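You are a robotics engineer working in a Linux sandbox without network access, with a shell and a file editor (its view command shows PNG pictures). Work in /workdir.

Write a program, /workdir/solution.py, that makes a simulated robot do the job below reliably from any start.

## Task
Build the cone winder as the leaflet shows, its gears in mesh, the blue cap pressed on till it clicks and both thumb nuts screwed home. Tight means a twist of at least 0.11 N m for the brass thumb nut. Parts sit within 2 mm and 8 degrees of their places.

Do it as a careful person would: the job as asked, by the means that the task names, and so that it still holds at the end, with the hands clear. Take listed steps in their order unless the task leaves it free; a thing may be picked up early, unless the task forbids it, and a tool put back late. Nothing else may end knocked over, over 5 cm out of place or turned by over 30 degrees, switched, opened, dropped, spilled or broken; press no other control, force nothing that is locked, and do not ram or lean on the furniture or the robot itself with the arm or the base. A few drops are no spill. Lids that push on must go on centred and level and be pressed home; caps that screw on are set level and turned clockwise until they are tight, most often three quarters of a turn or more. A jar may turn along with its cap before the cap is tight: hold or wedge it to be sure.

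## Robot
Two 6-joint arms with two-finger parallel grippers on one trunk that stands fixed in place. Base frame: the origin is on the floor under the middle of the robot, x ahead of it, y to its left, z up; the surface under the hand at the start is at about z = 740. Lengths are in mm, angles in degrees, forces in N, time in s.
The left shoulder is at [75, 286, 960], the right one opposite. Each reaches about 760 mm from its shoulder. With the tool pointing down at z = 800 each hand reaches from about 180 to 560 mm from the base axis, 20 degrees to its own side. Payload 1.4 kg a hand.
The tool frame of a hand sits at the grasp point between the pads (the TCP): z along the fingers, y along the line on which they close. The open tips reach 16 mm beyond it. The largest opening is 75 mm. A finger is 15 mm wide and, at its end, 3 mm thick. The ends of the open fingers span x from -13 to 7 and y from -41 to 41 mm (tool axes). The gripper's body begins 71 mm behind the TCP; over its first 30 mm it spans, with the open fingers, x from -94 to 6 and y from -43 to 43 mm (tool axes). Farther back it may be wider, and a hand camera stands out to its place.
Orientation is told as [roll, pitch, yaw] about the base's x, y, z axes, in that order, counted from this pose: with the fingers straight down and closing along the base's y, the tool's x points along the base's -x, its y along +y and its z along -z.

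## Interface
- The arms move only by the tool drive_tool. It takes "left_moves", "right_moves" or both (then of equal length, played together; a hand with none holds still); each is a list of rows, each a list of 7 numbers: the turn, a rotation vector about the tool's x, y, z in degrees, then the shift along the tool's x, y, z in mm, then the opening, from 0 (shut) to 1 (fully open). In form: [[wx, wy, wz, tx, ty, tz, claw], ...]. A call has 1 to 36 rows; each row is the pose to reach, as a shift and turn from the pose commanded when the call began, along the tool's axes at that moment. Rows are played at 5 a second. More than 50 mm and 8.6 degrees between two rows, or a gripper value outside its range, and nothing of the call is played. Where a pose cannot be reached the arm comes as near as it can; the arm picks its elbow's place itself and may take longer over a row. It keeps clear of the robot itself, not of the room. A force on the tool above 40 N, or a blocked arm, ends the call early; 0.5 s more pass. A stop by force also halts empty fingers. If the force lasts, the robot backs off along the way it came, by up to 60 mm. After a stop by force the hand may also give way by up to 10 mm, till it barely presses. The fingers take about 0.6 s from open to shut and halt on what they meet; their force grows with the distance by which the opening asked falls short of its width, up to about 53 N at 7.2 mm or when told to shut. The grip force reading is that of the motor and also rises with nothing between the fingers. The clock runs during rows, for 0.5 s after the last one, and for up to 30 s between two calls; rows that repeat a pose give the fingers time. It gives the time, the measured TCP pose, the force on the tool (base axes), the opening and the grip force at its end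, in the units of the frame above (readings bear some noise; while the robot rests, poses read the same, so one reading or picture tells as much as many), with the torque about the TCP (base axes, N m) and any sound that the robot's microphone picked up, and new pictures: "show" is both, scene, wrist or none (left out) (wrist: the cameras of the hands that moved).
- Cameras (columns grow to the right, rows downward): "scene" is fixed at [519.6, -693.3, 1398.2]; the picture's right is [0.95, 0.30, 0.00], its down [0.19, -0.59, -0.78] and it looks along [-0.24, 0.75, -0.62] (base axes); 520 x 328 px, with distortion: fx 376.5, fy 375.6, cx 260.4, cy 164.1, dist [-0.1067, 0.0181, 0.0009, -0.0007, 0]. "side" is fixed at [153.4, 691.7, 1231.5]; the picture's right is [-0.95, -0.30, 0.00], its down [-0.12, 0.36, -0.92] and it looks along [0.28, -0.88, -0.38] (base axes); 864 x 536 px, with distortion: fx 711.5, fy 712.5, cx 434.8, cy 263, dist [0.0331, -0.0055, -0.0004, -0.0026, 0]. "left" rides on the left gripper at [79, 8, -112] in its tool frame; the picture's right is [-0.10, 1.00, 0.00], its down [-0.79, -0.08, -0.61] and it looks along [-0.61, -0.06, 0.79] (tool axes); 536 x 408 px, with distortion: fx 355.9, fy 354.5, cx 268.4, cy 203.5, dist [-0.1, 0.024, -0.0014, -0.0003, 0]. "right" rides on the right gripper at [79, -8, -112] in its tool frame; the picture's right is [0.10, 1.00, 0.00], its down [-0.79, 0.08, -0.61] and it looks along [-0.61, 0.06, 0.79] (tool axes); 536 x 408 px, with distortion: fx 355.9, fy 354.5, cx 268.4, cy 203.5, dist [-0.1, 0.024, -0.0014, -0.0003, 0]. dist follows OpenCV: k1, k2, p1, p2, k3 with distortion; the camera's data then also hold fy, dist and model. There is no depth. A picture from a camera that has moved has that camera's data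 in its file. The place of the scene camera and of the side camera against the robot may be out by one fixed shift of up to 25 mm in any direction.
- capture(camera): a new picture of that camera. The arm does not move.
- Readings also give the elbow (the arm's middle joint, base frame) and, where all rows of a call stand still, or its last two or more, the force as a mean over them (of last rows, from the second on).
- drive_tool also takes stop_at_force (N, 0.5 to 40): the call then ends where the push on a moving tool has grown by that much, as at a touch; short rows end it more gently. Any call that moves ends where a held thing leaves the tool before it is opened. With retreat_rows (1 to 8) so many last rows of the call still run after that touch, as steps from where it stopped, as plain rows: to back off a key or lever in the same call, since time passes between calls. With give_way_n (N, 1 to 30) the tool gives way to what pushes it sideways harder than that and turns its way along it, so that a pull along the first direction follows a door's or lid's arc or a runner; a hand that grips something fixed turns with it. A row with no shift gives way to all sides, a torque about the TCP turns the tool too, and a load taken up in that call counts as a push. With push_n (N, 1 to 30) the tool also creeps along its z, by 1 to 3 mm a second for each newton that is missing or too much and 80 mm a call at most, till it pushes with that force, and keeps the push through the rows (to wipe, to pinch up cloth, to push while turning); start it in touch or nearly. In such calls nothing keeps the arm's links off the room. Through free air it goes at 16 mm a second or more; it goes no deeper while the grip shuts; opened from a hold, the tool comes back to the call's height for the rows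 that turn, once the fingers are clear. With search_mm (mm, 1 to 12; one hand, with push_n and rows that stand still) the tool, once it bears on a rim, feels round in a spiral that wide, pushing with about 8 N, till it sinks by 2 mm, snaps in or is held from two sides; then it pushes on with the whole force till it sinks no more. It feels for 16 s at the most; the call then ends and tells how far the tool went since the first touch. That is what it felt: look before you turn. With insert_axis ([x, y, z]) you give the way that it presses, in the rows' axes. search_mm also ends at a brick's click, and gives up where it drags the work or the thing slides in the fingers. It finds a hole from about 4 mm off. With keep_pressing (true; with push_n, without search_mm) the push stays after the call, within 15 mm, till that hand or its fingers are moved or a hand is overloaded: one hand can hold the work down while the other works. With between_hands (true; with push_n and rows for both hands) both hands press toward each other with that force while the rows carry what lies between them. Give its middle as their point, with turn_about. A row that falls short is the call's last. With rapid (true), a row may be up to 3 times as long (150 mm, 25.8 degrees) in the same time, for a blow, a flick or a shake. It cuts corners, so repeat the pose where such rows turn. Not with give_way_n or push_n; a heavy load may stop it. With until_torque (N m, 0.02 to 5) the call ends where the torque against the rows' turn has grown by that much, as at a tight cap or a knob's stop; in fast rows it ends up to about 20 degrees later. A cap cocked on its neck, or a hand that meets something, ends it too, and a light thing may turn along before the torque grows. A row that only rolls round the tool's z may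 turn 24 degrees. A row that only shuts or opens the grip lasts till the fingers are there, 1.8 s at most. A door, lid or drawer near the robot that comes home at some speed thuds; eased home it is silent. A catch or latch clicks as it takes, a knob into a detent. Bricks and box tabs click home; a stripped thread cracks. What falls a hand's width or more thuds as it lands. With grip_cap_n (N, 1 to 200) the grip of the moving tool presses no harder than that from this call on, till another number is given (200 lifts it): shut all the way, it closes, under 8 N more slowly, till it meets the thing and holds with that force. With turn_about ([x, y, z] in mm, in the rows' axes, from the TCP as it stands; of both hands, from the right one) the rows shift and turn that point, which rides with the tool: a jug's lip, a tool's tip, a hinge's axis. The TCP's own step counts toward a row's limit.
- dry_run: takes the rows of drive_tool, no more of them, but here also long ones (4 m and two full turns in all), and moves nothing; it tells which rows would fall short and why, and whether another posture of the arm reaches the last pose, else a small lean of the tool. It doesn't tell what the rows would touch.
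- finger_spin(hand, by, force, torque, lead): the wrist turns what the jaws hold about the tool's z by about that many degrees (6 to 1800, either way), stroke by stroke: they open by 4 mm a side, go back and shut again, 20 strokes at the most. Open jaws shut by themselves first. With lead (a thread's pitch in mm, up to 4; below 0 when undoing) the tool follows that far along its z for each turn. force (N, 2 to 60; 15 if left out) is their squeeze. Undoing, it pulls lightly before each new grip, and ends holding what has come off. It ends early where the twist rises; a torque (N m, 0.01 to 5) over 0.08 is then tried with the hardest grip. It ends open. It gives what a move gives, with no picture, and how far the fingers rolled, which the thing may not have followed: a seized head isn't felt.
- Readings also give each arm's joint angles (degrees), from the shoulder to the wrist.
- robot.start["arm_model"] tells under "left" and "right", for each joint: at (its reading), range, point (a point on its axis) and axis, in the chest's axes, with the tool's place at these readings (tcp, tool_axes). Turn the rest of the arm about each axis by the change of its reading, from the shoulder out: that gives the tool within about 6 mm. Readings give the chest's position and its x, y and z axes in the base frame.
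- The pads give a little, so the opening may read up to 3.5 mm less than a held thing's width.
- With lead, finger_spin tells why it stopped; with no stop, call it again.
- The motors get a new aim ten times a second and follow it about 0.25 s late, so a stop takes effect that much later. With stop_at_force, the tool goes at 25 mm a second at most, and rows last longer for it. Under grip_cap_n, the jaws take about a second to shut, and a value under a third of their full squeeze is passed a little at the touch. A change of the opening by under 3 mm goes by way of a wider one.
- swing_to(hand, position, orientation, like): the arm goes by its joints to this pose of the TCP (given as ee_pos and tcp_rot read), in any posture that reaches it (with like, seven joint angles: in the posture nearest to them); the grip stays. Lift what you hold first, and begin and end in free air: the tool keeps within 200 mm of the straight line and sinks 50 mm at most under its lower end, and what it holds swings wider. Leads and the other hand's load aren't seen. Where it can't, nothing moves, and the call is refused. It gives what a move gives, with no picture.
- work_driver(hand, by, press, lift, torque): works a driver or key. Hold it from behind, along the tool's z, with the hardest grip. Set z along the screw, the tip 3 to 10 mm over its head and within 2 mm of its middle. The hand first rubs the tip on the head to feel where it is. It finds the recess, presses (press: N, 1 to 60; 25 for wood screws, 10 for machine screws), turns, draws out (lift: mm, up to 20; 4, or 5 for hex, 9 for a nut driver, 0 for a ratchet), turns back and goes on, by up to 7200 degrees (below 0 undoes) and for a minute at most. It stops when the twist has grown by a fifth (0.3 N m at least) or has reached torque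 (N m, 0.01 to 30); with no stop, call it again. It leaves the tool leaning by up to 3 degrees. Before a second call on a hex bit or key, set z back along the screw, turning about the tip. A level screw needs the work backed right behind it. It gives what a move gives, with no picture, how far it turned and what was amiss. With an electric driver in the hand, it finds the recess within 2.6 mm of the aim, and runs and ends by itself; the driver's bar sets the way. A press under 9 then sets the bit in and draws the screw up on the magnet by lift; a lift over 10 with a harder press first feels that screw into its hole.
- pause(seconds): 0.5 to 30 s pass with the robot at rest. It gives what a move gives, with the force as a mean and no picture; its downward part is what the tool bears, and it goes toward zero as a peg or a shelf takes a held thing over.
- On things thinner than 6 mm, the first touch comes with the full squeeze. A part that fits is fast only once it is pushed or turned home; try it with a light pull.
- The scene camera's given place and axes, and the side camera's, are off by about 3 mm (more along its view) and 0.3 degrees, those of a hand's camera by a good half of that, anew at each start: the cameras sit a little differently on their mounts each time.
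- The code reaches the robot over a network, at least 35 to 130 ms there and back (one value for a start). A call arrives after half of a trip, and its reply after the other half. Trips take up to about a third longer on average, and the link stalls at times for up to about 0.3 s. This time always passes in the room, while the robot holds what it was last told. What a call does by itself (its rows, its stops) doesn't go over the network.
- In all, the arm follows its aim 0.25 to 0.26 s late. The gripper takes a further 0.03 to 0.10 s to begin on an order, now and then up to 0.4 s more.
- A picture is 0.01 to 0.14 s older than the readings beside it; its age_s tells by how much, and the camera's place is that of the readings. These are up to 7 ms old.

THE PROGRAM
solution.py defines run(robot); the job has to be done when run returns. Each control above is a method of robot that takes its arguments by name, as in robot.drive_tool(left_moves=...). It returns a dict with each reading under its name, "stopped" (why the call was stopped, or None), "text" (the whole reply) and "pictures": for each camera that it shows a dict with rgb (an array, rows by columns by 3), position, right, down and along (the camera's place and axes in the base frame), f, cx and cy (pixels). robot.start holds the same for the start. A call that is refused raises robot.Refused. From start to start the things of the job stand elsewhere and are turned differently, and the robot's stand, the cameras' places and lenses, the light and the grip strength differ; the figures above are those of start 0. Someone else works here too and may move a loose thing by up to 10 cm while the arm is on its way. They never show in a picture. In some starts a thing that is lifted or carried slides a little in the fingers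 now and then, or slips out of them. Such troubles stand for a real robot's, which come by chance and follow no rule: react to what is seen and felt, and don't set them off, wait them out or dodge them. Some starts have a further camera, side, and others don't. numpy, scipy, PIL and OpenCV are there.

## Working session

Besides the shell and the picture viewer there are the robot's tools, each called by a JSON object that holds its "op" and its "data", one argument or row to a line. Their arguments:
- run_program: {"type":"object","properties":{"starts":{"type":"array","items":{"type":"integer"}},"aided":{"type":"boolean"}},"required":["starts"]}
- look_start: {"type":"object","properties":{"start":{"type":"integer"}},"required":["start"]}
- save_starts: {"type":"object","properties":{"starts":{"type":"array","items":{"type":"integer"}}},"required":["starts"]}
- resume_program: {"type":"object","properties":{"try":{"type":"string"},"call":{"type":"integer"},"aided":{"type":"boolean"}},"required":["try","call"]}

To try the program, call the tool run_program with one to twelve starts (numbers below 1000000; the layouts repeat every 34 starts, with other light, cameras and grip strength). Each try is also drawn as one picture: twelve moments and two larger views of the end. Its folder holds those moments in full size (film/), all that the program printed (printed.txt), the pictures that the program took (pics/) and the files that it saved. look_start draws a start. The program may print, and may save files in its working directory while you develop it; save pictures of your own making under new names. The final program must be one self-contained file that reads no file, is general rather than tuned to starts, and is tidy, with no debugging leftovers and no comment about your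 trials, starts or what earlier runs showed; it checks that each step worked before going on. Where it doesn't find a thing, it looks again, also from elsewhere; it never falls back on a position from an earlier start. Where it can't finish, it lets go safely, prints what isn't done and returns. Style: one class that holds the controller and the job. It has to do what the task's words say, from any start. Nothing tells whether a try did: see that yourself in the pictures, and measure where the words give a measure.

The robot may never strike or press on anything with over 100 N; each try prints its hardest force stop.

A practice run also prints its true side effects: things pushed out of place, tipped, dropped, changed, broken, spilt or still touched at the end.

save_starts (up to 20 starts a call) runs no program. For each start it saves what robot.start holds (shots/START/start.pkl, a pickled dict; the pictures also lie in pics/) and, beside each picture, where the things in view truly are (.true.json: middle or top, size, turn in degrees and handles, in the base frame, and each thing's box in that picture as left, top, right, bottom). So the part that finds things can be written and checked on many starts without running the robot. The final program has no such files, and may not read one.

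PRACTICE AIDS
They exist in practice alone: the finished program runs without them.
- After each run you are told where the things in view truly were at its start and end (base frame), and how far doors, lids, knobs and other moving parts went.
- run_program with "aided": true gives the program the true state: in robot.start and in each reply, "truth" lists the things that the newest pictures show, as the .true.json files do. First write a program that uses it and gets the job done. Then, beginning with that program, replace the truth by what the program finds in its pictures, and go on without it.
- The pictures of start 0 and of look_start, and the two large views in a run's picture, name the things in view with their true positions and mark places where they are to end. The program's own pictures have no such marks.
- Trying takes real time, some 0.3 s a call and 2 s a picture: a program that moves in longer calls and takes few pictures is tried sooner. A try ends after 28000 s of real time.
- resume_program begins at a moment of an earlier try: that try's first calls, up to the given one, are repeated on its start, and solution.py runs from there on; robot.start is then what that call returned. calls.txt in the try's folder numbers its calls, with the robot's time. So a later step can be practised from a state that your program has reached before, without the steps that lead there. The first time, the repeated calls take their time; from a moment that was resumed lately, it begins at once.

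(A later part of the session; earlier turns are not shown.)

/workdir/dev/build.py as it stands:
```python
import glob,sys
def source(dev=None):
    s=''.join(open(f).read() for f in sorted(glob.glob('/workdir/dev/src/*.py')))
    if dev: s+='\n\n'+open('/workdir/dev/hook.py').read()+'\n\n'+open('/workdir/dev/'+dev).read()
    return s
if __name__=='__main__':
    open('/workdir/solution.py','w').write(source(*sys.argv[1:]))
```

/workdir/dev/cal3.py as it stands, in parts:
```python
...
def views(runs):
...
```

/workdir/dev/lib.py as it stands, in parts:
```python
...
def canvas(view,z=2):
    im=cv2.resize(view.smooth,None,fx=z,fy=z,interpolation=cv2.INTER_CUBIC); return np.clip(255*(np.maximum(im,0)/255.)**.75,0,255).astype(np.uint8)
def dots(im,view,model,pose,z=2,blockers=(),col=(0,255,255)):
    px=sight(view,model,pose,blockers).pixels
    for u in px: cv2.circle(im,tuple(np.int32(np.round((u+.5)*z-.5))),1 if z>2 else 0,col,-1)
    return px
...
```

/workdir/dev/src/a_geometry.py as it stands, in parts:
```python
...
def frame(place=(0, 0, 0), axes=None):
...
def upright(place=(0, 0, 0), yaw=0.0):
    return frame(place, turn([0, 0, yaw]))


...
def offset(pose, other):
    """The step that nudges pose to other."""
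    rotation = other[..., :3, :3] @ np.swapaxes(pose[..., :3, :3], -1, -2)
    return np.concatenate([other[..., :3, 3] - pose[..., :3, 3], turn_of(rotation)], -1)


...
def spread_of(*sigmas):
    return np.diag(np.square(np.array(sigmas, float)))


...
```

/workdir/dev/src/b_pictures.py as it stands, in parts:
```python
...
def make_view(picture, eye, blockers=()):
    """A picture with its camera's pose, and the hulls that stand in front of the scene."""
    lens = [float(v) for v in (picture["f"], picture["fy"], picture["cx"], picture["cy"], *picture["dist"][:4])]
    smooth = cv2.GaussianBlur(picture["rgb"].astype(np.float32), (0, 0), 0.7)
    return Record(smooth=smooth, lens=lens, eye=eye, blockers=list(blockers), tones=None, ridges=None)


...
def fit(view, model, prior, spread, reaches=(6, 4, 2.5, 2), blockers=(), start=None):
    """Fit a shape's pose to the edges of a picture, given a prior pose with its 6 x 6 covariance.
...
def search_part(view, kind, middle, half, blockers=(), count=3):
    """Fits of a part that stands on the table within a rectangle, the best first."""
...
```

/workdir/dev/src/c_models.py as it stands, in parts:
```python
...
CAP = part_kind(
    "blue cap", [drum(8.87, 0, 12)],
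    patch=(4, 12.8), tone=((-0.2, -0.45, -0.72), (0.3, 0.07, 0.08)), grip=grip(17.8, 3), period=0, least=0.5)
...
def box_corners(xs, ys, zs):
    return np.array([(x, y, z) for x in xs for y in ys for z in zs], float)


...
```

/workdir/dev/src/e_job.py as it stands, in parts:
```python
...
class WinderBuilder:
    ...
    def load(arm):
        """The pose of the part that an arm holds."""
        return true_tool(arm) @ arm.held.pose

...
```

```bash
cd /workdir/dev; sed -n 420,810p src/e_job.py
```

```text
        return yaw_of(part.pose)

    def find(self, part, seat):
        """Look for a part that isn't where it was: on its shaft, and then all over the table."""
        self.see_seated(self.overlook(seat.pose[:3, 3], 200), part, seat)
        for parts in ([part], [other for other in self.parts if not other.seated]):
            if part.pose is None:
                self.survey(parts)
        if part.pose is None:
            raise Trouble(f"the {part.kind.name} wasn't found")

    # ------------------------------------------------------------ taking a part

    def reach_for(self, part, seat):
        """Bring an open hand over a loose part, in a way that suits its seat. Returns the plan."""
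        kind = part.kind
        for _ in range(4):
            plan = self.plan(part, seat)
            self.note("plan", kind.name, plan.arm.side, plan.tilt, plan.first, plan.last, plan.cost)
            if plan.cost > 100:
                raise Trouble(f"no hand can take the {kind.name} to its place")
            over = raised(grip_pose(kind, part.pose, plan.first, plan.tilt), kind.height - kind.grip.floor + 25)
            opening = min(kind.grip.width + 14, WIDEST)
            self.travel(plan.arm, self.vantage(plan.arm, over, part.pose[:3, 3], opening), opening)
            view = self.look(plan.arm)
            before, part.pose = part.pose, self.locate(view, part)
            if part.pose is None:
                part.lost_at = before[:2, 3]
                break
            twist = wrap(yaw_of(part.pose) - yaw_of(before), seat.period) if seat.period else 0.0
            moved = max(np.linalg.norm(offset(before, part.pose)[:2]), self.see_neighbours(view, part))
            if abs(twist) < 11 and moved < 8:
                plan.first += twist if kind.grip.yaws else 0.0
                return plan
        raise Trouble(f"the {kind.name} isn't where it was")

    def pick(self, part, seat):
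        """Take a loose part and lift it a little. Returns the plan."""
        plan, kind = self.reach_for(part, seat), part.kind
        arm, target = plan.arm, grip_pose(kind, part.pose, plan.first, plan.tilt)
        self.travel(arm, raised(target, kind.height - kind.grip.floor + 8))
        self.glide(arm, raised(target, 2), step=8)
        self.settle(arm, target, 1.5)
        view = self.look(arm)
        found = best_fit(view, kind.model, [frame(step) @ part.pose for step in 2.5 * np.c_[[(0, 0), *circle(4)], np.zeros(5)]],
                         spread_of(2, 2, 0.7, 0.2, 0.2, 2) + depth_spread(view, part.pose, 1.5), (6, 4, 2.5, 2),
                         self.blockers(part))
        self.note("at grip", found.support, offset(view.tool, grip_pose(kind, found.pose, plan.first, plan.tilt)))
        if found.support < 0.25:
            raise Trouble(f"the {kind.name} isn't between the fingers")
        part.pose = found.pose
        self.grasp(arm, 0)
        held = inverse(view.tool) @ part.pose
        arm.held = Record(part=part, pose=frame((0, -carry(held, [*kind.grip.at, kind.grip.floor + 6])[1], 0)) @ held,
                          support=found.support, sag=arm.sag)
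        self.settle(arm, raised(true_tool(arm), 20), 4)
        slid = self.see_held(self.look(arm))
        if slid is None or slid > 4:
            raise Trouble(f"the {kind.name} slid in the fingers")
        return plan

    # ------------------------------------------------------------ setting a part

    @staticmethod
    def load(arm):
        """The pose of the part that an arm holds."""
        return true_tool(arm) @ arm.held.pose

    @staticmethod
    def tool_at(arm, pose, height=None):
        """The tool's pose that holds its part at a pose, or over it at a height above the table."""
        return raised(pose, 0 if height is None else TABLE + height - pose[2, 3]) @ inverse(arm.held.pose)

    def bring(self, plan, seat):
        """Carry the held part over its seat. Returns the pose there that suits the hand best."""
        arm, goal = plan.arm, seat.pose
        twist = wrap(plan.last - heading_of(self.tool_at(arm, goal)))
        goal = goal @ upright(yaw=twist - wrap(twist, seat.period) if seat.period else twist)
        over = self.tool_at(arm, goal, seat.top + 14)
        vantage = self.vantage(arm, over, [goal[0, 3] + 25, goal[1, 3], TABLE + PLATE], arm.gap)
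        if np.linalg.norm(offset(over, vantage)[:3]) > 35:
            self.travel(arm, vantage)
            self.see_held(self.look(arm))
        self.travel(arm, over)
        if self.see_held(self.look(arm)) is None and self.see_held(self.look(arm)) is None:
            raise Trouble(f"the {arm.held.part.kind.name} can't be made out in the fingers")
        return goal

    def lower(self, arm, goal, height, step=6.0, **options):
        """Move the held part along the upright through a pose to a height. Returns the height that it reached."""
        start = self.load(arm)[2, 3] - TABLE
        levels = np.linspace(start, height, int(abs(height - start) / step) + 2)
        self.trace(arm, [self.tool_at(arm, goal, level) for level in (*levels[1:-1], (levels[-2] + 2 * height) / 3, height)],
                   touching=True, **options)
        self.note("  lowered to", height, offset(raised(goal, TABLE + height - goal[2, 3]), self.load(arm)), self.reply[arm.side + "_force"], arm.gap)
        return self.load(arm)[2, 3] - TABLE

    def push(self, arm, goal, height, step=6.0):
        """Lower the held part to a height, and aim deeper while friction holds it up. Returns the height that it reached."""
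        for deeper in (1, 7, 14):
            reached = self.lower(arm, goal, height - deeper, step)
            if reached < height + 1.5:
                break
        return reached

    def find_hole(self, arm, goal, top, catch=2.2, depth=7.0, twists=(0,)):
        """Feel for a tip with the held part's hole. After each miss, slide across where the tip is then most likely.

        Returns the goal with the twist at which the part went on.
        """
        spots = table_grid((0, 0), (6, 6), 0.5) * [1, 1, 0]
        near = np.exp(-np.square(spots[:, None] - spots).sum(2) / (catch ** 2 + 2))
        odds = np.outer([0.25 if twist else 1 for twist in twists], (1 + np.square(spots).sum(1) / 8) ** -2.5)
        outward = turn([0, 0, heading_of(true_tool(arm))])[:, 0]
        skid = np.clip((-tilt_of(true_tool(arm)) - 15) / 4, 0, 7)
        for attempt in range(10 + 2 * len(twists)):
            row, column = np.unravel_index(np.argmax(odds @ near), odds.shape)
            drag, twisted = (7 - skid) * (attempt > 0), goal @ upright(yaw=twists[row])
            aimed = frame(spots[column] - outward * (0.2 * skid + 0.35 * drag)) @ twisted
            self.settle(arm, self.tool_at(arm, aimed, top + 4), 1.5)
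            self.trace(arm, [self.tool_at(arm, aimed, top + height) for height in (1, -1.5, -2.5)], touching=True)
            first = offset(goal, self.load(arm))[:2]
            self.trace(arm, [self.tool_at(arm, frame(outward * drag * share) @ aimed, top - reach)
                             for share, reach in zip(np.linspace(0, 1, 6), (5, 7, 8, 9, 9, 9))], touching=True)
            last, sunk = offset(goal, self.load(arm))[:2], TABLE + top - self.load(arm)[2, 3]
            self.note("  hole", attempt, twists[row], first, last, sunk)
            if 1 < sunk < depth / 2:
                self.trace(arm, [self.tool_at(arm, frame((*(last + 2.5 * step), 0)) @ twisted, top - 12)
                                 for step in (*circle(8), np.zeros(2))], touching=True)
                last, sunk = offset(goal, self.load(arm))[:2], TABLE + top - self.load(arm)[2, 3]
                self.note("  rubbed", last, sunk)
            if sunk > depth / 2 and np.linalg.norm(last) < 6:
                return twisted
            if sunk < -8:
                break
            way = np.linspace(first, last, 8)
            odds[row] *= 1 - 0.85 * np.exp(-np.square(np.square(spots[:, None, :2] - way).sum(2).min(1) / catch ** 2))
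            self.lower(arm, aimed, top + 8)
            if attempt % 2:
                self.see_held(self.look(arm))
        raise Trouble(f"the {arm.held.part.kind.name} didn't find its place")

    def let_go(self, arm, pose):
        """Open the fingers round a part that is to rest at a pose, and rise clear of it."""
        held, kind = arm.held, arm.held.part.kind
        arm.held, held.part.pose = None, pose
        self.grasp(arm, kind.grip.width + 9)
        arm.sag = held.sag
        self.glide(arm, raised(true_tool(arm), kind.height - kind.grip.floor + 12))

    def set_down(self, arm):
        """Put the held part on the nearest free spot of the table."""
        now = self.load(arm)
        spots = np.r_[[[*now[:2, 3], TABLE]], table_grid(self.base[:2, 3] - (90, 0), (125, 200), 25)]
        goals = np.array([upright(spot, yaw_of(now)) for spot in spots])
        tools = goals @ inverse(arm.held.pose)
        cost = (np.linalg.norm(spots[:, :2] - now[:2, 3], axis=1) / 30 + strain(arm, tools)
                + np.interp(self.clearance(tools, arm.gap + 12, arm.held), (0, 8, 20), (200, 3, 0)))
        goal = goals[np.argmin(cost)]
        self.note("set down", goal[:2, 3], cost.min())
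        if now[2, 3] > TABLE + 25 or np.argmin(cost):
            self.travel(arm, self.tool_at(arm, goal, 25))
        self.lower(arm, goal, -4)
        self.let_go(arm, goal)

    def seat(self, shaft, height, yaw=0.0, period=0, drop=0.0):
        """A place on a shaft. period is the turn after which a part fits again, drop how far above it may be let go."""
        return Record(pose=self.base @ upright((*shaft.at, height), yaw), period=period, top=shaft.top, drop=drop)

    def part(self, kind):
        return next(part for part in self.parts if part.kind is kind)

    def free_hands(self):
        """After a mishap, set down what is held and rise clear of the work."""
        for arm in self.arms:
            if arm.held:
                self.set_down(arm)
            elif not arm.parked:
                self.grasp(arm, min(max(arm.opening, arm.gap + 9, 25), WIDEST))
                self.glide(arm, self.reachable_over(arm, true_tool(arm), true_tool(arm)[2, 3] + 40))

    def persist(self, action, tries):
        """Do something, and begin again with free hands after a mishap."""
        for attempt in range(tries):
            try:
                if attempt:
                    self.free_hands()
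                return action()
            except Trouble as trouble:
                self.note("TROUBLE", trouble)
                last = trouble
        raise last

    def mount(self, part, seat, setter):
        """Take a part to its seat, set it there, and look that it sits."""
        def attempt():
            if part.pose is None:
                self.find(part, seat)
            if not part.seated:
                plan = self.pick(part, seat)
                self.let_go(plan.arm, setter(plan.arm, self.bring(plan, seat), seat))
                self.travel(plan.arm, self.vantage(plan.arm, true_tool(plan.arm), seat.pose[:3, 3], plan.arm.gap))
                self.see_seated(self.look(plan.arm), part, seat)
            if not part.seated:
                raise Trouble(f"the {part.kind.name} doesn't sit on its seat")

        self.persist(attempt, 8)

    # ------------------------------------------------------------ ways to set a part; each returns where it is to rest

    def slide_on(self, arm, goal, seat):
        """Lower a part along its shaft as far as the palm allows, in a grip so light that it can right itself."""
        self.find_hole(arm, goal, seat.top)
        heights = goal[2, 3] - TABLE + np.arange(0, seat.drop + 1, 2.0)
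        body = hand_points(0)[1]
        room = [distance_over(BASE.model, carry(inverse(self.base) @ self.tool_at(arm, goal, height), body)).min()
                for height in heights]
        if self.push(arm, goal, seat.top - 16) > seat.top - 10:
            raise Trouble(f"the {arm.held.part.kind.name} didn't go onto its shaft")
        self.grasp(arm, 0, 10)
        self.lower(arm, goal, next(iter(heights[np.array(room) > 6]), heights[-1]), 8)
        return goal

    def mesh(self, arm, goal, seat):
        """Lower a gear with its teeth between those of the gear that is there."""
        kind = arm.held.part.kind
        other = self.part(SMALL_GEAR if kind is BRASS_GEAR else BRASS_GEAR)
        count, other_count = kind.model.solids[0].count, other.kind.model.solids[0].count
        toward = np.degrees(np.arctan2(*(other.pose - goal)[1::-1, 3]))
        meshing = toward - (180 - (toward + 180 - yaw_of(other.pose)) * other_count) / count
        twist = wrap(meshing - yaw_of(goal), 360 / count)
        self.find_hole(arm, goal @ upright(yaw=twist), seat.top)
        self.grasp(arm, 0, 20)
        for share in (0, 1 / 3, -1 / 3, 1 / 6, -1 / 6, 1 / 2, 0, 1 / 4, -1 / 4):
            aimed = goal @ upright(yaw=twist + share * 360 / count)
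            self.lower(arm, aimed, GEAR_SEAT + 13)
            if self.push(arm, aimed, GEAR_SEAT + 2, 3) < GEAR_SEAT + 5:
                goal = goal if kind is LARGE_GEAR else aimed
                self.lower(arm, goal, GEAR_SEAT - 1)
                return goal
        raise Trouble(f"the {kind.name} didn't mesh")

    def set_on_square(self, arm, goal, seat):
        """Lower a part with a square hole onto a gear's square."""
        crank = arm.held.part.kind is CRANK
        top = GEAR_SEAT + (LARGE_GEAR if crank else SMALL_GEAR).height
        self.settle(arm, self.tool_at(arm, goal, seat.top + 5), 2.0)
        self.lower(arm, goal, top + 6)
        self.see_held(self.look(arm))
        goal = self.find_hole(arm, goal, top, 1.5, twists=(0, 5, -5))
        if self.push(arm, goal, SQUARE_SEAT) > SQUARE_SEAT + 5:
            raise Trouble(f"the {arm.held.part.kind.name} didn't go onto its square")
        if crank:
            goal = upright(goal[:3, 3], yaw_of(self.base) - 90)
            self.lower(arm, goal, SQUARE_SEAT)
        return goal

    def press_on(self, arm, goal, seat):
        """Push the cap down its shaft, harder and harder till it clicks."""
        self.find_hole(arm, goal, seat.top, depth=5)
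        for depth in (12, 20, 28, 36, 46):
            reached = self.lower(arm, goal, CAP_SEAT - depth)
            if "snap" in self.reply["text"]:
                self.lower(arm, goal, reached - 2, 20)
                return goal
        raise Trouble("the blue cap didn't click")

    def set_on_tip(self, arm, goal, seat):
        """Set a nut on the plain tip of a shaft."""
        self.find_hole(arm, goal, seat.top, depth=4)
        self.lower(arm, goal, goal[2, 3] - TABLE)
        return goal

    def set_on_tab(self, arm, goal, seat):
        goal = self.find_hole(arm, goal, seat.top, 1.5, twists=(0, 5, -5))
        if self.push(arm, goal, PLATE - 1) > PLATE + 6:
            raise Trouble("the yarn guide didn't go onto its tab")
        self.lower(arm, goal, PLATE)
        return goal

    # ------------------------------------------------------------ screwing a nut home

    def turning_room(self, part):
        """The arm and tilt with which a hand turns farthest round a nut, and the headings between which it does."""
        options = []
        for arm in self.arms:
            costs = np.maximum(self.awkwardness(arm, part, part.pose, 20, 10),
                               self.awkwardness(arm, part, raised(part.pose, -7), 0, 10))
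            for tilt, cost in zip(TILTS, costs):
                options += [(min(HEADINGS[last] - HEADINGS[first], 138) / 10 - cost[first:last + 1].max() - tilt / 20,
                             arm, tilt, HEADINGS[last], HEADINGS[first])
                            for first in range(len(HEADINGS)) for last in range(first + 6, min(first + 24, len(HEADINGS)))]
        return max(options, key=lambda option: option[0])[1:]

    def swing(self, arm, part, tilt, heading, sink=0.0, **options):
        """Turn the hand round an upright part to a heading. Returns whether the torque that was asked for ended it."""
        start = heading_of(true_tool(arm))
        shares = np.linspace(0, 1, int(abs(heading - start) / 7.7) + 2)[1:]
        return self.trace(arm, [grip_pose(part.kind, raised(part.pose, -sink * share), start + (heading - start) * share, tilt)
                                for share in shares], **options)

    def screw_home(self, part, home):
        """Turn a nut stroke by stroke, and watch it sink, till it has twice stood firm at its home height."""
        arm, tilt, first, last = self.turning_room(part)
        self.note("turning", arm.side, tilt, first, last)
        opening, firm, heights = NUT.grip.width + 10, 0, []
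        self.travel(arm, raised(grip_pose(NUT, part.pose, first, tilt), 25), opening)
        self.settle(arm, grip_pose(NUT, part.pose, first, tilt), 2.0)
        while firm < 2:
            found = fit(self.look(arm), NUT.model, part.pose, spread_of(0.5, 0.5, 1.5, 0.3, 0.3, 1), (4, 3, 2), self.blockers(part))
            part.pose = raised(part.pose, found.pose[2, 3] - part.pose[2, 3])
            heights.append(part.pose[2, 3] - home)
            self.note("  nut", found.support, offset(raised(part.pose, -heights[-1]), found.pose)[:3], self.true_of(NUT))
            if len(heights) > 8 and heights[-9] - heights[-1] < 0.6:
                raise Trouble("a thumb nut doesn't go down its thread")
            near = heights[-1] < 2
            self.grasp(arm, 0, 30 if near else 18)
            stopped = self.swing(arm, part, tilt, last, PITCH * (first - last) / 360 + 3 * (heights[-1] > 6.5), touching=True,
                                 **({"until_torque": 0.22} if near else {}))
            firm = firm + 1 if stopped else 0
            self.grasp(arm, opening)
            if firm < 2:
                self.swing(arm, part, tilt, first)
        self.glide(arm, raised(true_tool(arm), 25))

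    # ------------------------------------------------------------ the steps of the leaflet

    def note(self, *things):
        pass

    def begin(self):
        for arm in self.arms:
            self.calibrate_camera(arm, self.robot.start["pictures"][arm.side])
        self.survey(self.parts)

    def mount_on_square(self, kind, gear, shaft, yaw):
        """Mount a part on a gear's square, turned as near to a yaw as the square allows."""
        yaw += wrap(self.persist(lambda: self.see_square(gear), 3) - yaw, 90)
        self.mount(self.part(kind), self.seat(shaft, SQUARE_SEAT, yaw, kind.period), self.set_on_square)

    def mount_nut(self, shaft):
        seat = self.seat(shaft, shaft.top - 4.1)
        part = min((part for part in self.parts if part.kind is NUT and not part.seated),
                   key=lambda part: np.inf if part.pose is None else self.plan(part, seat).cost)
        self.mount(part, seat, self.set_on_tip)
        self.persist(lambda: self.screw_home(part, TABLE + shaft.top - 11.4), 3)

    def steps(self):
        def simply(kind, setter, *seat, **details):
            return lambda: self.mount(self.part(kind), self.seat(*seat, **details), setter)

        return {"small gear": simply(SMALL_GEAR, self.slide_on, SPINDLE, GEAR_SEAT, drop=36),
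                "brass gear": simply(BRASS_GEAR, self.mesh, MIDDLE_SHAFT, GEAR_SEAT, period=20),
                "large gear": simply(LARGE_GEAR, self.mesh, LEFT_SHAFT, GEAR_SEAT, period=90),
                "crank": lambda: self.mount_on_square(CRANK, LARGE_GEAR, LEFT_SHAFT, -90),
                "blue cap": simply(CAP, self.press_on, MIDDLE_SHAFT, CAP_SEAT),
                "cone plate": lambda: self.mount_on_square(CONE_PLATE, SMALL_GEAR, SPINDLE, 0),
                "cone": simply(CONE, self.slide_on, SPINDLE, CONE_SEAT),
                "nut over the crank": lambda: self.mount_nut(LEFT_SHAFT),
                "nut over the cone": lambda: self.mount_nut(SPINDLE),
                "yarn guide": simply(GUIDE, self.set_on_tab, TAB, PLATE, yaw=90, period=180)}

    def build(self):
        """Take the steps in their order, and leave the hands clear of the work."""
        steps = self.steps()
        try:
            self.begin()
            for name in list(steps):
                steps[name]()
                del steps[name]
        except (Trouble, self.robot.Refused) as trouble:
            print(f"Stopped, as {trouble}. Not done: {', '.join(steps)}.")
        try:
            self.persist(self.withdraw, 3)
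        except (Trouble, self.robot.Refused) as trouble:
            print(f"The hands aren't back at rest, as {trouble}.")

    def withdraw(self):
        for arm in self.arms:
            if not arm.parked:
                if arm.held:
                    self.set_down(arm)
                self.park(arm)


def run(robot):
    WinderBuilder(robot).build()
```

```bash
cd /workdir/dev; cat lib.py; sed -n 1,60p cal3.py; cat ed.py; cat brief.py; cat sheet.py
```

```text
import build,numpy as np
open('/workdir/dev/_sol.py','w').write(build.source())
from _sol import *
from common import load,truth,save,tile,camR,pickle
from base import rpy
np.set_printoptions(precision=2,suppress=True,linewidth=170)
KINDS={'small gear wheel':SMALL_GEAR,'brass gear wheel':BRASS_GEAR,'large gear wheel':LARGE_GEAR,'crank handle':CRANK,'cone plate':CONE_PLATE,'blue cap':CAP,'winding cone':CONE,'brass thumb nut':NUT,'yarn guide':GUIDE}
def truepose(t):
    p=upright(np.r_[t['centre'][:2],t['foot_top_z'][0]],t['yaw']+(10 if t['name'][:7]=='brass g' else 0))
    return p@frame((24,0,0)) if t['name']=='crank handle' else p
def canvas(view,z=2):
    im=cv2.resize(view.smooth,None,fx=z,fy=z,interpolation=cv2.INTER_CUBIC); return np.clip(255*(np.maximum(im,0)/255.)**.75,0,255).astype(np.uint8)
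def dots(im,view,model,pose,z=2,blockers=(),col=(0,255,255)):
    px=sight(view,model,pose,blockers).pixels
    for u in px: cv2.circle(im,tuple(np.int32(np.round((u+.5)*z-.5))),1 if z>2 else 0,col,-1)
    return px
def startview(d,h):
    p=d['pictures'][h]; tool=frame(d[h+'_ee_pos'],rpy(d[h+'_tcp_rot']))
    return make_view(p,frame(p['position'],camR(p).T),placed(hand_hulls(75),tool))
"""Shape calibration against logged views with truth."""
from lib import *
import glob,sys
ORIGIN={s:(465,-27) for s in range(34)}
ORIGIN.update({2:(565,-127),**{s:(565,-27) for s in (4,10,24,25)},**{s:(515,-27) for s in (12,15,29)},**{s:(515,-77) for s in (19,23,30)},**{s:(465,-77) for s in (11,16,26)}})
NAME={v.name:k for k,v in KINDS.items()}
def views(runs):
    for d in runs:
        s=int(d.split('start')[1])%34
        L=pickle.load(open('/workdir/runs/%s/log.pkl'%d,'rb'))[1]
        for r in pickle.load(open('/workdir/runs/%s/views.pkl'%d,'rb')):
            if not r['on_base']: continue
            if 'call' in r: r['smooth']=make_view(L[r['call']][2]['pictures'][r['side']],None).smooth
            v=Record(smooth=r['smooth'].astype(np.float32),lens=r['lens'],eye=r['eye'],blockers=r['blockers'],tones=None,ridges=None,r=r,run=d)
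            v.shift=np.r_[r['base'][:2,3]-ORIGIN[s],0]
            bl=[h for n,p in r['parts'] if p is not None and not (r['held'] and r['held'][0]==n) for h in placed(KINDS[NAME[n]].model.hulls,p)]
            if r['held']: bl+=placed(KINDS[NAME[r['held'][0]]].model.hulls,r['held'][1])
            f=fit(v,BASE.model,r['base'],spread_of(1.5,1.5,1.5,.25,.25,.25),(3,2,2),bl)
            if f.count<40: continue
            v.eye=r['base']@inverse(f.pose)@v.eye; v.basefit=f
            yield v
def cases(V,kind):
    out=[]
    for v in V:
        r=v.r
        known=[p for n,p in r['parts'] if n==kind.name and p is not None]
        if r['held'] and r['held'][0]==kind.name: known=[r['held'][1]]+known
        for t in r['truth']:
            if t['name']!=NAME[kind.name]: continue
            c=np.array(t['centre'],float)+v.shift
            pose=upright(c,t['yaw']+(10 if kind is BRASS_GEAR else 0))
            mid={'crank':(-24.3,0,26.3)}.get(kind.name,(0,0,(t['size'][2]-.5)/2))
            near=[p for p in known if np.linalg.norm(carry(p,mid)-c)<8]
            if t['tilt']>0 and near: pose=frame(c,near[0][:3,:3])
            elif t['tilt']>0: continue
            pose=pose@frame(-np.array(mid))
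            if t['tilt']==0: pose[2,3]=t['foot_top_z'][0]
            if np.linalg.norm(pose[:3,3]-v.eye[:3,3])>260: continue
            others=[h for n,p in r['parts'] if p is not None and n!=kind.name and not (r['held'] and r['held'][0]==n) for h in placed(KINDS[NAME[n]].model.hulls,p)]+placed(BASE.model.hulls,r['base'])
            if r['held'] and r['held'][0]!=kind.name: others+=placed(KINDS[NAME[r['held'][0]]].model.hulls,r['held'][1])
            if sight(v,kind.model,pose,others).share>.35: out.append([v,pose,pose.copy(),others,t['tilt']])
    return out
def calibrate(C,mk,g,show=12):
    keys=list(g); n=len(keys); g0=dict(g); g=dict(g)
    for rng in (5,4,4,3,3,2,2,2):
        H=np.zeros((n+6*len(C),)*2); b=np.zeros(len(H)); H[:n,:n]=np.eye(n)*.5; b[:n]=[.5*(g0[k]-g[k]) for k in keys]
        for i,(v,pose,po,others,tilt) in enumerate(C):
            s=sight(v,mk(g),po,others); sh,me=find_edges(v,s,rng); J=[]
            for k in keys:
                gg=dict(g); gg[k]+=1e-4; s2=sight(v,mk(gg),po,others)
                J.append(((s2.pixels-s.pixels)*s.normals).sum(1)/1e-4 if len(s2.pixels)==len(s.pixels) else 0*sh)
            for k in range(6): J.append(((project(v,carry(nudge(po,np.eye(6)[k]*.01),s.local))-s.pixels)*s.normals).sum(1)/.01)
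            J=np.clip(np.array(J).T,-10,10); w=me*s.weight/(1+(sh/(rng/3))**2)**2; ix=np.r_[:n,n+6*i:n+6*i+6]
            H[np.ix_(ix,ix)]+=J.T@(J*w[:,None]); b[ix]+=J.T@(w*sh)
            W=1/np.array([.7,.7,.5,.2+tilt/2,.2+tilt/2,1.5])**2; H[ix[n:],ix[n:]]+=W; b[ix[n:]]+=W*offset(po,pose)
        x=np.linalg.solve(H,b)
        for k,dd in zip(keys,x): g[k]+=dd
        for i in range(len(C)): C[i][2]=nudge(C[i][2],x[n+6*i:][:6])
    print({k:round(float(v),2) for k,v in g.items()})
    report(C,mk(g),show); return g
def sub(f,*pairs):
    f='/workdir/dev/src/'+{'a':'a_geometry','b':'b_pictures','c':'c_models','d':'d_arms','e':'e_job'}[f]+'.py'
    s=open(f).read()
    for a,b in pairs:
        assert s.count(a)==1,(s.count(a),a)
        s=s.replace(a,b)
    open(f,'w').write(s)
import sys,glob,re
n=sys.argv[1] if len(sys.argv)>1 else sorted(glob.glob('/workdir/runs/[0-9]*'))[-1].split('/')[-1][:3]
for d in sorted(glob.glob('/workdir/runs/%s_*'%n)):
    try: L=open(d+'/log.txt').read().split('\n')
    except OSError: continue
    out=[]; extra=[]
    for l in L:
        m=re.match(r'\[(\d+) (\d+)/(\d+)\] (.*)',l)
        if not m:
            pass
            continue
        t=m.group(4); T=m.group(2),m.group(3)
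        if t.startswith('STEP'): out.append(t[5:].replace('nut over the ','n.').replace(' gear','').replace('cone plate','plate').replace('blue ','').replace('yarn ','')+':')
        elif t.startswith('plan'): out[-1]+=re.search(r' (left|right) ',t).group(1)[0]+t.split()[-4][:-3]+' '
        elif t.startswith('  hole'): out[-1]+='x'
        elif t.startswith('  rubbed'): out[-1]+='o'
        elif t.startswith('seated'): out[-1]+=' (%s %s)'%(re.search(r' 0(\.\d\d)',t).group(1),re.search(r'\[(.*?)\]',t).group(1).split()[2])
        elif t.startswith(('TROUBLE','FAILED','set down')) or 'ROBOT' in t and 'snap' not in t and 'torque' not in t: extra.append('    '+l[:130])
    print(d.split('/')[-1],'/'.join(T),' '.join(out)); print('\n'.join(extra[:8])) if extra else 0
import cv2,numpy as np,sys
d=sys.argv[1]; ks=[int(k) for k in sys.argv[2].split(',')]; y0,y1,x0,x1=[int(v) for v in sys.argv[3].split(',')] if len(sys.argv)>3 else (300,816,330,750)
z=float(sys.argv[4]) if len(sys.argv)>4 else 1
ims=[]
for k in ks:
    im=cv2.resize(cv2.imread('/workdir/runs/%s/v%03d.jpg'%(d,k))[y0:y1,x0:x1],None,fx=z,fy=z,interpolation=cv2.INTER_AREA); cv2.putText(im,str(k),(3,20),0,.7,(0,0,255),2); ims.append(im)
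n=max(1,min(len(ims),1750//ims[0].shape[1]))
while len(ims)%n: ims.append(ims[0]*0)
cv2.imwrite('/workdir/view/t.png',np.vstack([np.hstack(ims[i:i+n]) for i in range(0,len(ims),n)]))
```

```bash
cd /workdir/runs; grep -n -E "plan|located|look|TROUBLE|STEP" 026_start58/log.txt | sed -n '/STEP blue/,$p' | cut -c1-200 | head -40; echo; grep -n -E "plan|TROUBLE|STEP|hole|lowered|ROBOT" 026_start53/log.txt | cut -c1-200 | grep -B12 -A12 "find its place" | head -60
```

```text
85:[122 193/416] STEP blue cap
86:[122 193/417] plan blue cap right 35.00 48.00 -6.00 4.87
87:[125 204/430]   look 30 r [395.7 183.9 796.3] h47.8 t-35.1 base False 0.00 0 [0. 0. 0. 0. 0. 0.] sd [1.2 1.  0.9]
88:[125 204/430] located blue cap 0.28 [-3.   3.9  1.3  0.   0.   0. ] T400,194,747 y-83 t0 f740
89:[125 204/430] TROUBLE the blue cap isn't where it was
90:[129 210/437]   look 31 r [496.8 -62.2 895. ] h27.3 t-20.2 base True 0.69 105 [-1.6  1.4 -0.1  0.3  0.3  0. ] sd [0.2 0.2 0.3]
92:[131 211/440]   look 32 r [ 407.5 -116.5  954.1] h26.7 t-4.9 base True 0.74 63 [ 0.8 -0.9  0.1 -0.1 -0.1 -0.1] sd [0.3 0.3 0.4]
93:[131 211/441] plan blue cap right 35.00 48.00 -6.00 4.96
94:[133 216/446]   look 33 r [396.  191.7 800.9] h47.9 t-35.7 base False 0.00 0 [0. 0. 0. 0. 0. 0.] sd [1.2 1.  1. ]
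95:[133 216/446] located blue cap 0.25 [-0.5  1.1  0.4  0.   0.   0. ] T400,194,747 y-83 t0 f740
96:[133 216/446] TROUBLE the blue cap isn't where it was
97:[137 221/451]   look 34 r [495.6 -61.5 892.8] h27.4 t-19.9 base True 0.69 105 [-0.9  1.1  0.   0.2  0.2  0.1] sd [0.2 0.2 0.3]
99:[139 223/454]   look 35 r [ 404.9 -117.1  954. ] h26.6 t-4.8 base True 0.73 59 [ 0.7 -1.   0.  -0.1 -0.  -0.1] sd [0.3 0.3 0.4]
100:[139 223/456] plan blue cap right 35.00 48.00 -6.00 4.93
101:[141 228/460]   look 36 r [393.1 190.  798.8] h48.0 t-34.9 base False 0.00 0 [0. 0. 0. 0. 0. 0.] sd [1.1 0.9 1. ]
102:[141 228/461] located blue cap 0.28 [-0.2  0.9  1.5  0.   0.   0. ] T400,194,747 y-83 t0 f740
103:[141 228/461] TROUBLE the blue cap isn't where it was
104:[145 233/466]   look 37 r [497.1 -63.6 895.1] h27.2 t-19.9 base True 0.71 105 [-0.5  0.9  0.3  0.2  0.1  0. ] sd [0.2 0.2 0.3]
106:[147 235/469]   look 38 r [ 407.4 -115.   954.5] h26.7 t-5.0 base True 0.72 62 [ 0.4 -0.8 -0.1 -0.1 -0.  -0. ] sd [0.3 0.3 0.4]
107:[147 235/471] plan blue cap right 35.00 48.00 -6.00 4.92
108:[149 239/476]   look 39 r [392.4 186.7 799.3] h48.1 t-35.2 base False 0.00 0 [0. 0. 0. 0. 0. 0.] sd [1.1 0.9 1. ]
109:[149 239/477] located blue cap 0.27 [-0.4  1.2  1.1  0.   0.   0. ] T400,194,747 y-83 t0 f740
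110:[149 239/477] TROUBLE the blue cap isn't where it was
111:[153 244/482]   look 40 r [496.9 -62.9 892.9] h27.3 t-20.0 base True 0.71 106 [-0.4  0.8 -0.   0.2  0.1  0. ] sd [0.2 0.2 0.3]
113:[155 246/485]   look 41 r [ 408.1 -117.6  952.3] h26.7 t-4.6 base True 0.74 62 [ 0.3 -1.1 -0.3 -0.1  0.  -0. ] sd [0.3 0.3 0.4]
114:[155 246/488] plan blue cap right 35.00 48.00 -6.00 4.92
115:[157 251/493]   look 42 r [393.  191.  798.8] h48.2 t-34.9 base False 0.00 0 [0. 0. 0. 0. 0. 0.] sd [1.1 0.9 1. ]
116:[157 251/493] located blue cap 0.26 [ 0.2  1.1  1.3  0.  -0.   0. ] T400,194,747 y-83 t0 f740
117:[157 251/493] TROUBLE the blue cap isn't where it was
118:[161 256/500]   look 43 r [495.7 -63.1 896.1] h27.4 t-20.1 base True 0.73 104 [-0.3  0.5  0.1  0.1  0.1  0. ] sd [0.2 0.2 0.3]
120:[163 258/503]   look 44 r [ 407.3 -117.4  953.4] h26.5 t-4.7 base True 0.75 63 [ 0.2 -0.7 -0.2 -0.1  0.  -0. ] sd [0.3 0.3 0.4]
121:[163 258/504] plan blue cap right 35.00 48.00 -6.00 4.92
122:[165 262/508]   look 45 r [392.4 193.9 802.4] h48.0 t-35.8 base False 0.00 0 [0. 0. 0. 0. 0. 0.] sd [1.1 0.9 1. ]
123:[165 262/509] located blue cap 0.27 [0.7 1.9 1.4 0.  0.  0. ] T400,194,747 y-83 t0 f740
124:[165 262/509] TROUBLE the blue cap isn't where it was
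125:[169 268/515]   look 46 r [494.5 -63.5 894.3] h27.4 t-19.8 base True 0.73 108 [ 0.1 -0.4  0.1  0.   0.1 -0. ] sd [0.2 0.1 0.3]
127:[171 270/518]   look 47 r [ 405.4 -115.6  953.3] h26.8 t-4.9 base True 0.74 61 [ 0.2 -0.7  0.  -0.1 -0.  -0. ] sd [0.3 0.3 0.4]
128:[171 270/520] plan blue cap right 35.00 48.00 -6.00 4.91
129:[173 274/525]   look 48 r [393.3 188.8 801.8] h47.9 t-35.7 base False 0.00 0 [0. 0. 0. 0. 0. 0.] sd [1.  0.9 0.9]
130:[173 274/525] located blue cap 0.28 [0.8 1.8 0.9 0.  0.  0. ] T400,194,747 y-83 t0 f740

6:[11 42/107] STEP small gear
7:[11 42/117] plan small gear right 25.00 0.00 0.00 1.46
20:[28 64/153]   hole 0 0 [ 0.6 -0.2] [ 0.5 -0.2] 7.56
21:[29 65/155]   lowered to 118.00 [ 0.8  0.2  1.1  0.1 -0.2 -0. ] [1.1, -0.1, 0.2] 21.30
22:[31 68/159]   lowered to 31.90 [ 2.   0.7  1.8  0.2 -0.3 -0.2] [-0.5, 0.6, 2.5] 21.80
26:[35 74/170] STEP brass gear
27:[35 74/176] plan brass gear right 0.00 -96.00 123.69 6.10
37:[55 117/241]   hole 0 0 [ 47.2 -46.4] [ 47.5 -46.9] -24.73
38:[55 117/241] TROUBLE the brass gear didn't find its place
40:[57 124/257]   lowered to -4 [-17.   12.5   4.5   0.7   2.8   0.4] [-1.9, 0.2, 7.1] 20.40
41:[59 127/263] plan brass gear right 0.00 24.00 124.45 3.75
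46:[62 133/272] plan brass gear right 0.00 24.00 125.93 3.52
57:[80 156/316]   hole 0 0 [0.7 0.3] [0.7 1.4] 6.43
58:[82 158/319]   lowered to 28.90 [ 1.1  0.2  2.   0.3 -0.4 -0.3] [3.5, 1.6, -0.6] 21.30
59:[83 160/321]   lowered to 16.90 [ 0.7  0.6  1.9  0.2 -0.2  0. ] [1.1, 0.5, 0.0] 21.30
60:[84 161/323]   lowered to 14.90 [ 0.6  0.9  1.9  0.2 -0.2 -0. ] [0.4, 0.8, -0.9] 21.30
64:[87 163/327] STEP large gear
65:[87 163/328] plan large gear left 30.00 0.00 -6.19 1.73
68:[90 175/341] plan large gear left 30.00 18.00 -36.43 2.00
77:[110 199/379]   hole 0 0 [-0.6 -0.1] [ 1.4 -2. ] 0.37
78:[111 200/381]   lowered to 82.60 [-1.1  1.1 -2.4  0.5  0.3  0. ] [0.3, 0.3, -4.7] 25.20
```

```bash
cd /workdir/runs; sed -n 26,47p 026_start53/log.txt | cut -c1-220; cd ../dev; cat > t6.py <<'E'
from lib import *
L=pickle.load(open('/workdir/runs/026_start53/log.pkl','rb'))[1]
for i in range(42,56):
    n,kw,r=L[i]
    if 'time' in r: print(i+1,n,len(kw.get('right_moves',[])),r['time'],r['right_ee_pos'],r['right_tcp_rot'],r['right_joint angles'],[l for l in r['text'].split('\n') if not l.startswith(('time', 'left_', 'right_', 'chest', 'left joints', 'right joints', 'truth'))])
E
python t6.py
```

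```text
[35 74/170] STEP brass gear
[35 74/176] plan brass gear right 0.00 -96.00 123.69 6.10
[38 84/188]   look 11 r [ 578.  -274.6  801. ] h-95.9 t0.1 base False 0.00 0 [0. 0. 0. 0. 0. 0.] sd [1.8 1.4 1.6]
[38 84/189] located brass gear 0.47 [-0.4 -3.6 -0.5  0.  -0.1 -0.1] T564,-271,749 y-110 t0 f740
[38 84/190] located yarn guide 0.78 [-1.1 -3.5 -0.1 -0.3 -0.1  0.3] T468,-307,787 y-123 t0 f740
[42 88/194]   look 12 r [ 576.5 -278.5  766.2] h-96.0 t0.0 base False 0.00 0 [0. 0. 0. 0. 0. 0.] sd [1.8 1.4 1.5]
[42 88/194] at grip 0.51 [-1.   1.5 -0.1 -0.   0.1 -0. ]
[47 92/201]   look 13 r [ 575.1 -277.7  785.9] h-95.9 t-0.2 base False 0.00 0 [0. 0. 0. 0. 0. 0.] sd [1.8 1.4 1.6]
[47 92/201] held 20.50 0.54 106.51 [ 0.1 -0.   0.   0.3 -0.  -0.4] T563,-272,769 y-110 t1 f759
[50 107/228]   look 14 r [ 567.5 -130.8  833.7] h121.8 t6.9 base True 0.61 71 [-6.5  4.6  0.9  0.8  0.6  0.2] sd [0.1 0.2 0.3]
[50 107/228] held 20.50 0.59 117.75 [-0.  -0.1  0.4  0.2  0.3 -0.1] T559,-133,816 y107 t7 f802
[55 117/241]   hole 0 0 [ 47.2 -46.4] [ 47.5 -46.9] -24.73
[55 117/241] TROUBLE the brass gear didn't find its place
[55 117/243] set down [ 411.2 -179.2] 5.63
[57 124/257]   lowered to -4 [-17.   12.5   4.5   0.7   2.8   0.4] [-1.9, 0.2, 7.1] 20.40
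[59 127/263] plan brass gear right 0.00 24.00 124.45 3.75
[62 133/270]   look 15 r [ 411.7 -177.8  799.2] h24.5 t-0.1 base False 0.47 10 [ 0.4  0.4  0.4  0.  -0.1  0. ] sd [0.5 0.6 0.6]
[62 133/270] located brass gear 0.72 [-21.2  12.    0.5   0.   -0.2 138.5] T378,-166,749 y108 t0 f740
[62 133/271] located cone plate 0.64 [ 1.  -3.1  1.  -0.   0.1  0.1] T386,-97,746 y-81 t0 f740
[62 133/271] located thumb nut 0.75 [ 4.1  5.4 -0.4  0.  -0.   0. ] T315,-90,747 y-84 t0 f740;375,2,747 y-82 t0 f740
[62 133/272] plan brass gear right 0.00 24.00 125.93 3.52
[64 136/277]   look 16 r [ 390.  -168.6  797.5] h24.0 t0.2 base False 0.29 5 [-0.3 -0.1 -0.2 -0.   0.   0. ] sd [0.6 0.8 0.6]
43 drive_tool 1 89.0 [563.5, -273.1, 765.6] [-2.5, 0.3, -94.0] [-2.1, 67.9, 0.0, 48.2, 66.4, 89.6, 91.9] []
44 drive_tool 3 90.2 [559.3, -274.4, 776.5] [-3.9, 0.1, -93.9] [-2.2, 67.9, 0.0, 45.8, 70.3, 89.8, 91.8] []
45 drive_tool 3 91.3 [560.7, -272.7, 779.0] [-3.1, 0.2, -93.8] [-2.0, 67.0, 0.0, 46.9, 69.2, 89.8, 91.8] []
46 drive_tool 2 92.3 [562.8, -272.0, 785.5] [-2.7, 0.2, -94.1] [-1.9, 66.5, 0.0, 46.3, 69.9, 89.7, 92.2] []
48 drive_tool 36 102.1 [507.2, -182.2, 820.0] [1.2, 1.7, 43.5] [17.1, 64.6, 0.0, 42.5, 75.0, 89.7, -26.4] []
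49 drive_tool 20 106.7 [555.4, -126.1, 831.4] [-0.9, 5.2, 123.9] [25.7, 63.7, 0.0, 42.3, 72.3, 95.0, -98.3] []
51 drive_tool 8 109.2 [555.8, -124.2, 831.4] [-1.8, 6.0, 126.2] [26.0, 61.3, 0.0, 47.3, 68.6, 95.6, -100.4] []
52 drive_tool 9 111.6 [555.8, -124.2, 831.1] [-1.9, 6.7, 126.2] [26.2, 61.0, 0.0, 48.0, 68.0, 96.2, -100.3] []
53 drive_tool 9 113.9 [555.7, -124.7, 831.1] [-1.3, 7.7, 126.2] [26.5, 61.6, 0.0, 47.0, 68.7, 97.3, -100.0] []
54 drive_tool 3 115.1 [555.5, -124.8, 830.7] [-1.3, 7.6, 126.2] [26.5, 61.6, 0.0, 47.2, 68.7, 97.3, -100.0] []
55 drive_tool 6 116.9 [555.7, -125.1, 830.9] [-1.4, 8.1, 126.1] [26.6, 61.4, 0.0, 47.8, 68.1, 97.8, -99.8] []
56 drive_tool 22 122.8 [371.7, -166.8, 779.5] [6.0, -4.4, 125.3] [28.7, 33.1, 0.0, 109.9, 43.4, 86.4, -97.0] []
```

```bash
cd /workdir/dev; cat > t7.py <<'E'
from lib import *
d='026_start58'
L=pickle.load(open('/workdir/runs/%s/log.pkl'%d,'rb'))[1]
ims=[]
for r in pickle.load(open('/workdir/runs/%s/views.pkl'%d,'rb')):
    if r['n'] not in (30,33,45): continue
    v=make_view(L[r['call']][2]['pictures'][r['side']],r['eye'],r['blockers'])
    p=upright((400+r['base'][0,3]-565,194+r['base'][1,3]+27,740))
    res=[]
    for dz in range(-24,25,4):
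        q=frame((0,0,dz))@p
        f=search_part(v,CAP,q[:2,3],(25,25))
        ray=(p[:3,3]-v.eye[:3,3]); ray/=np.linalg.norm(ray)
        b=max((fit(v,CAP.model,frame(ray*dz+s)@p,spread_of(4,4,4,.3,.3,4),(6,4,3,2,2)) for s in box_corners((-6,0,6),(-6,0,6),[0])),key=lambda r:r.support)
        res.append(b); print(r['n'],dz,round(b.support,2),offset(p,b.pose)[:3])
    b=max(res,key=lambda r:r.support)
    im=canvas(v,4); px=dots(im,v,CAP.model,b.pose,4); c=np.int32(px.mean(0)*4)
    ims.append(im[c[1]-200:c[1]+200,c[0]-200:c[0]+200][::-1,::-1])
cv2.imwrite('/workdir/view/t.png',np.hstack(ims)[...,::-1])
E
python t7.py
```

```text
30 -24 0.8 [-4.48  1.85  4.7 ]
30 -20 0.81 [-4.3   2.1   4.48]
30 -16 0.83 [-4.15  2.31  4.3 ]
30 -12 0.83 [-4.02  2.51  4.12]
30 -8 0.83 [-3.89  2.67  3.97]
30 -4 0.83 [-3.85  2.74  3.91]
30 0 0.83 [-3.73  2.92  3.76]
30 4 0.83 [-3.58  3.14  3.57]
30 8 0.82 [-3.41  3.38  3.36]
30 12 0.34 [ 4.68 13.28 -6.47]
30 16 0.33 [ 3.83 15.58 -7.81]
30 20 0.32 [  5.46  18.31 -10.27]
30 24 0.31 [  7.09  20.99 -12.74]
33 -24 0.32 [-10.67  -6.03  14.12]
33 -20 0.81 [-2.28  3.64  5.59]
33 -16 0.82 [-2.15  3.81  5.44]
33 -12 0.82 [-1.95  4.07  5.18]
33 -8 0.82 [-1.84  4.21  5.04]
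33 -4 0.83 [-1.76  4.33  4.93]
33 0 0.82 [-1.7   4.4   4.86]
33 4 0.82 [-1.58  4.56  4.71]
33 8 0.82 [-1.48  4.7   4.57]
33 12 0.35 [ 6.07 13.36 -4.97]
33 16 0.31 [ 8.72 16.44 -8.43]
33 20 0.3 [ 10.81  18.85 -11.05]
33 24 0.29 [  3.37  10.71 -14.11]
45 -24 0.33 [-10.29  -6.4   14.55]
45 -20 0.35 [-8.8  -4.84 13.  ]
45 -16 0.81 [-0.64  3.91  4.99]
45 -12 0.81 [-0.51  4.07  4.83]
45 -8 0.81 [-0.5   4.1   4.81]
45 -4 0.81 [-0.38  4.24  4.67]
45 0 0.81 [-0.24  4.42  4.51]
45 4 0.81 [-0.11  4.58  4.35]
45 8 0.8 [0.04 4.75 4.18]
45 12 0.34 [ 9.36 14.56 -6.82]
45 16 0.33 [ 0.27  5.03 -8.19]
45 20 0.3 [ 10.16  19.19 -10.52]
45 24 0.3 [ 12.02  21.82 -13.24]
```

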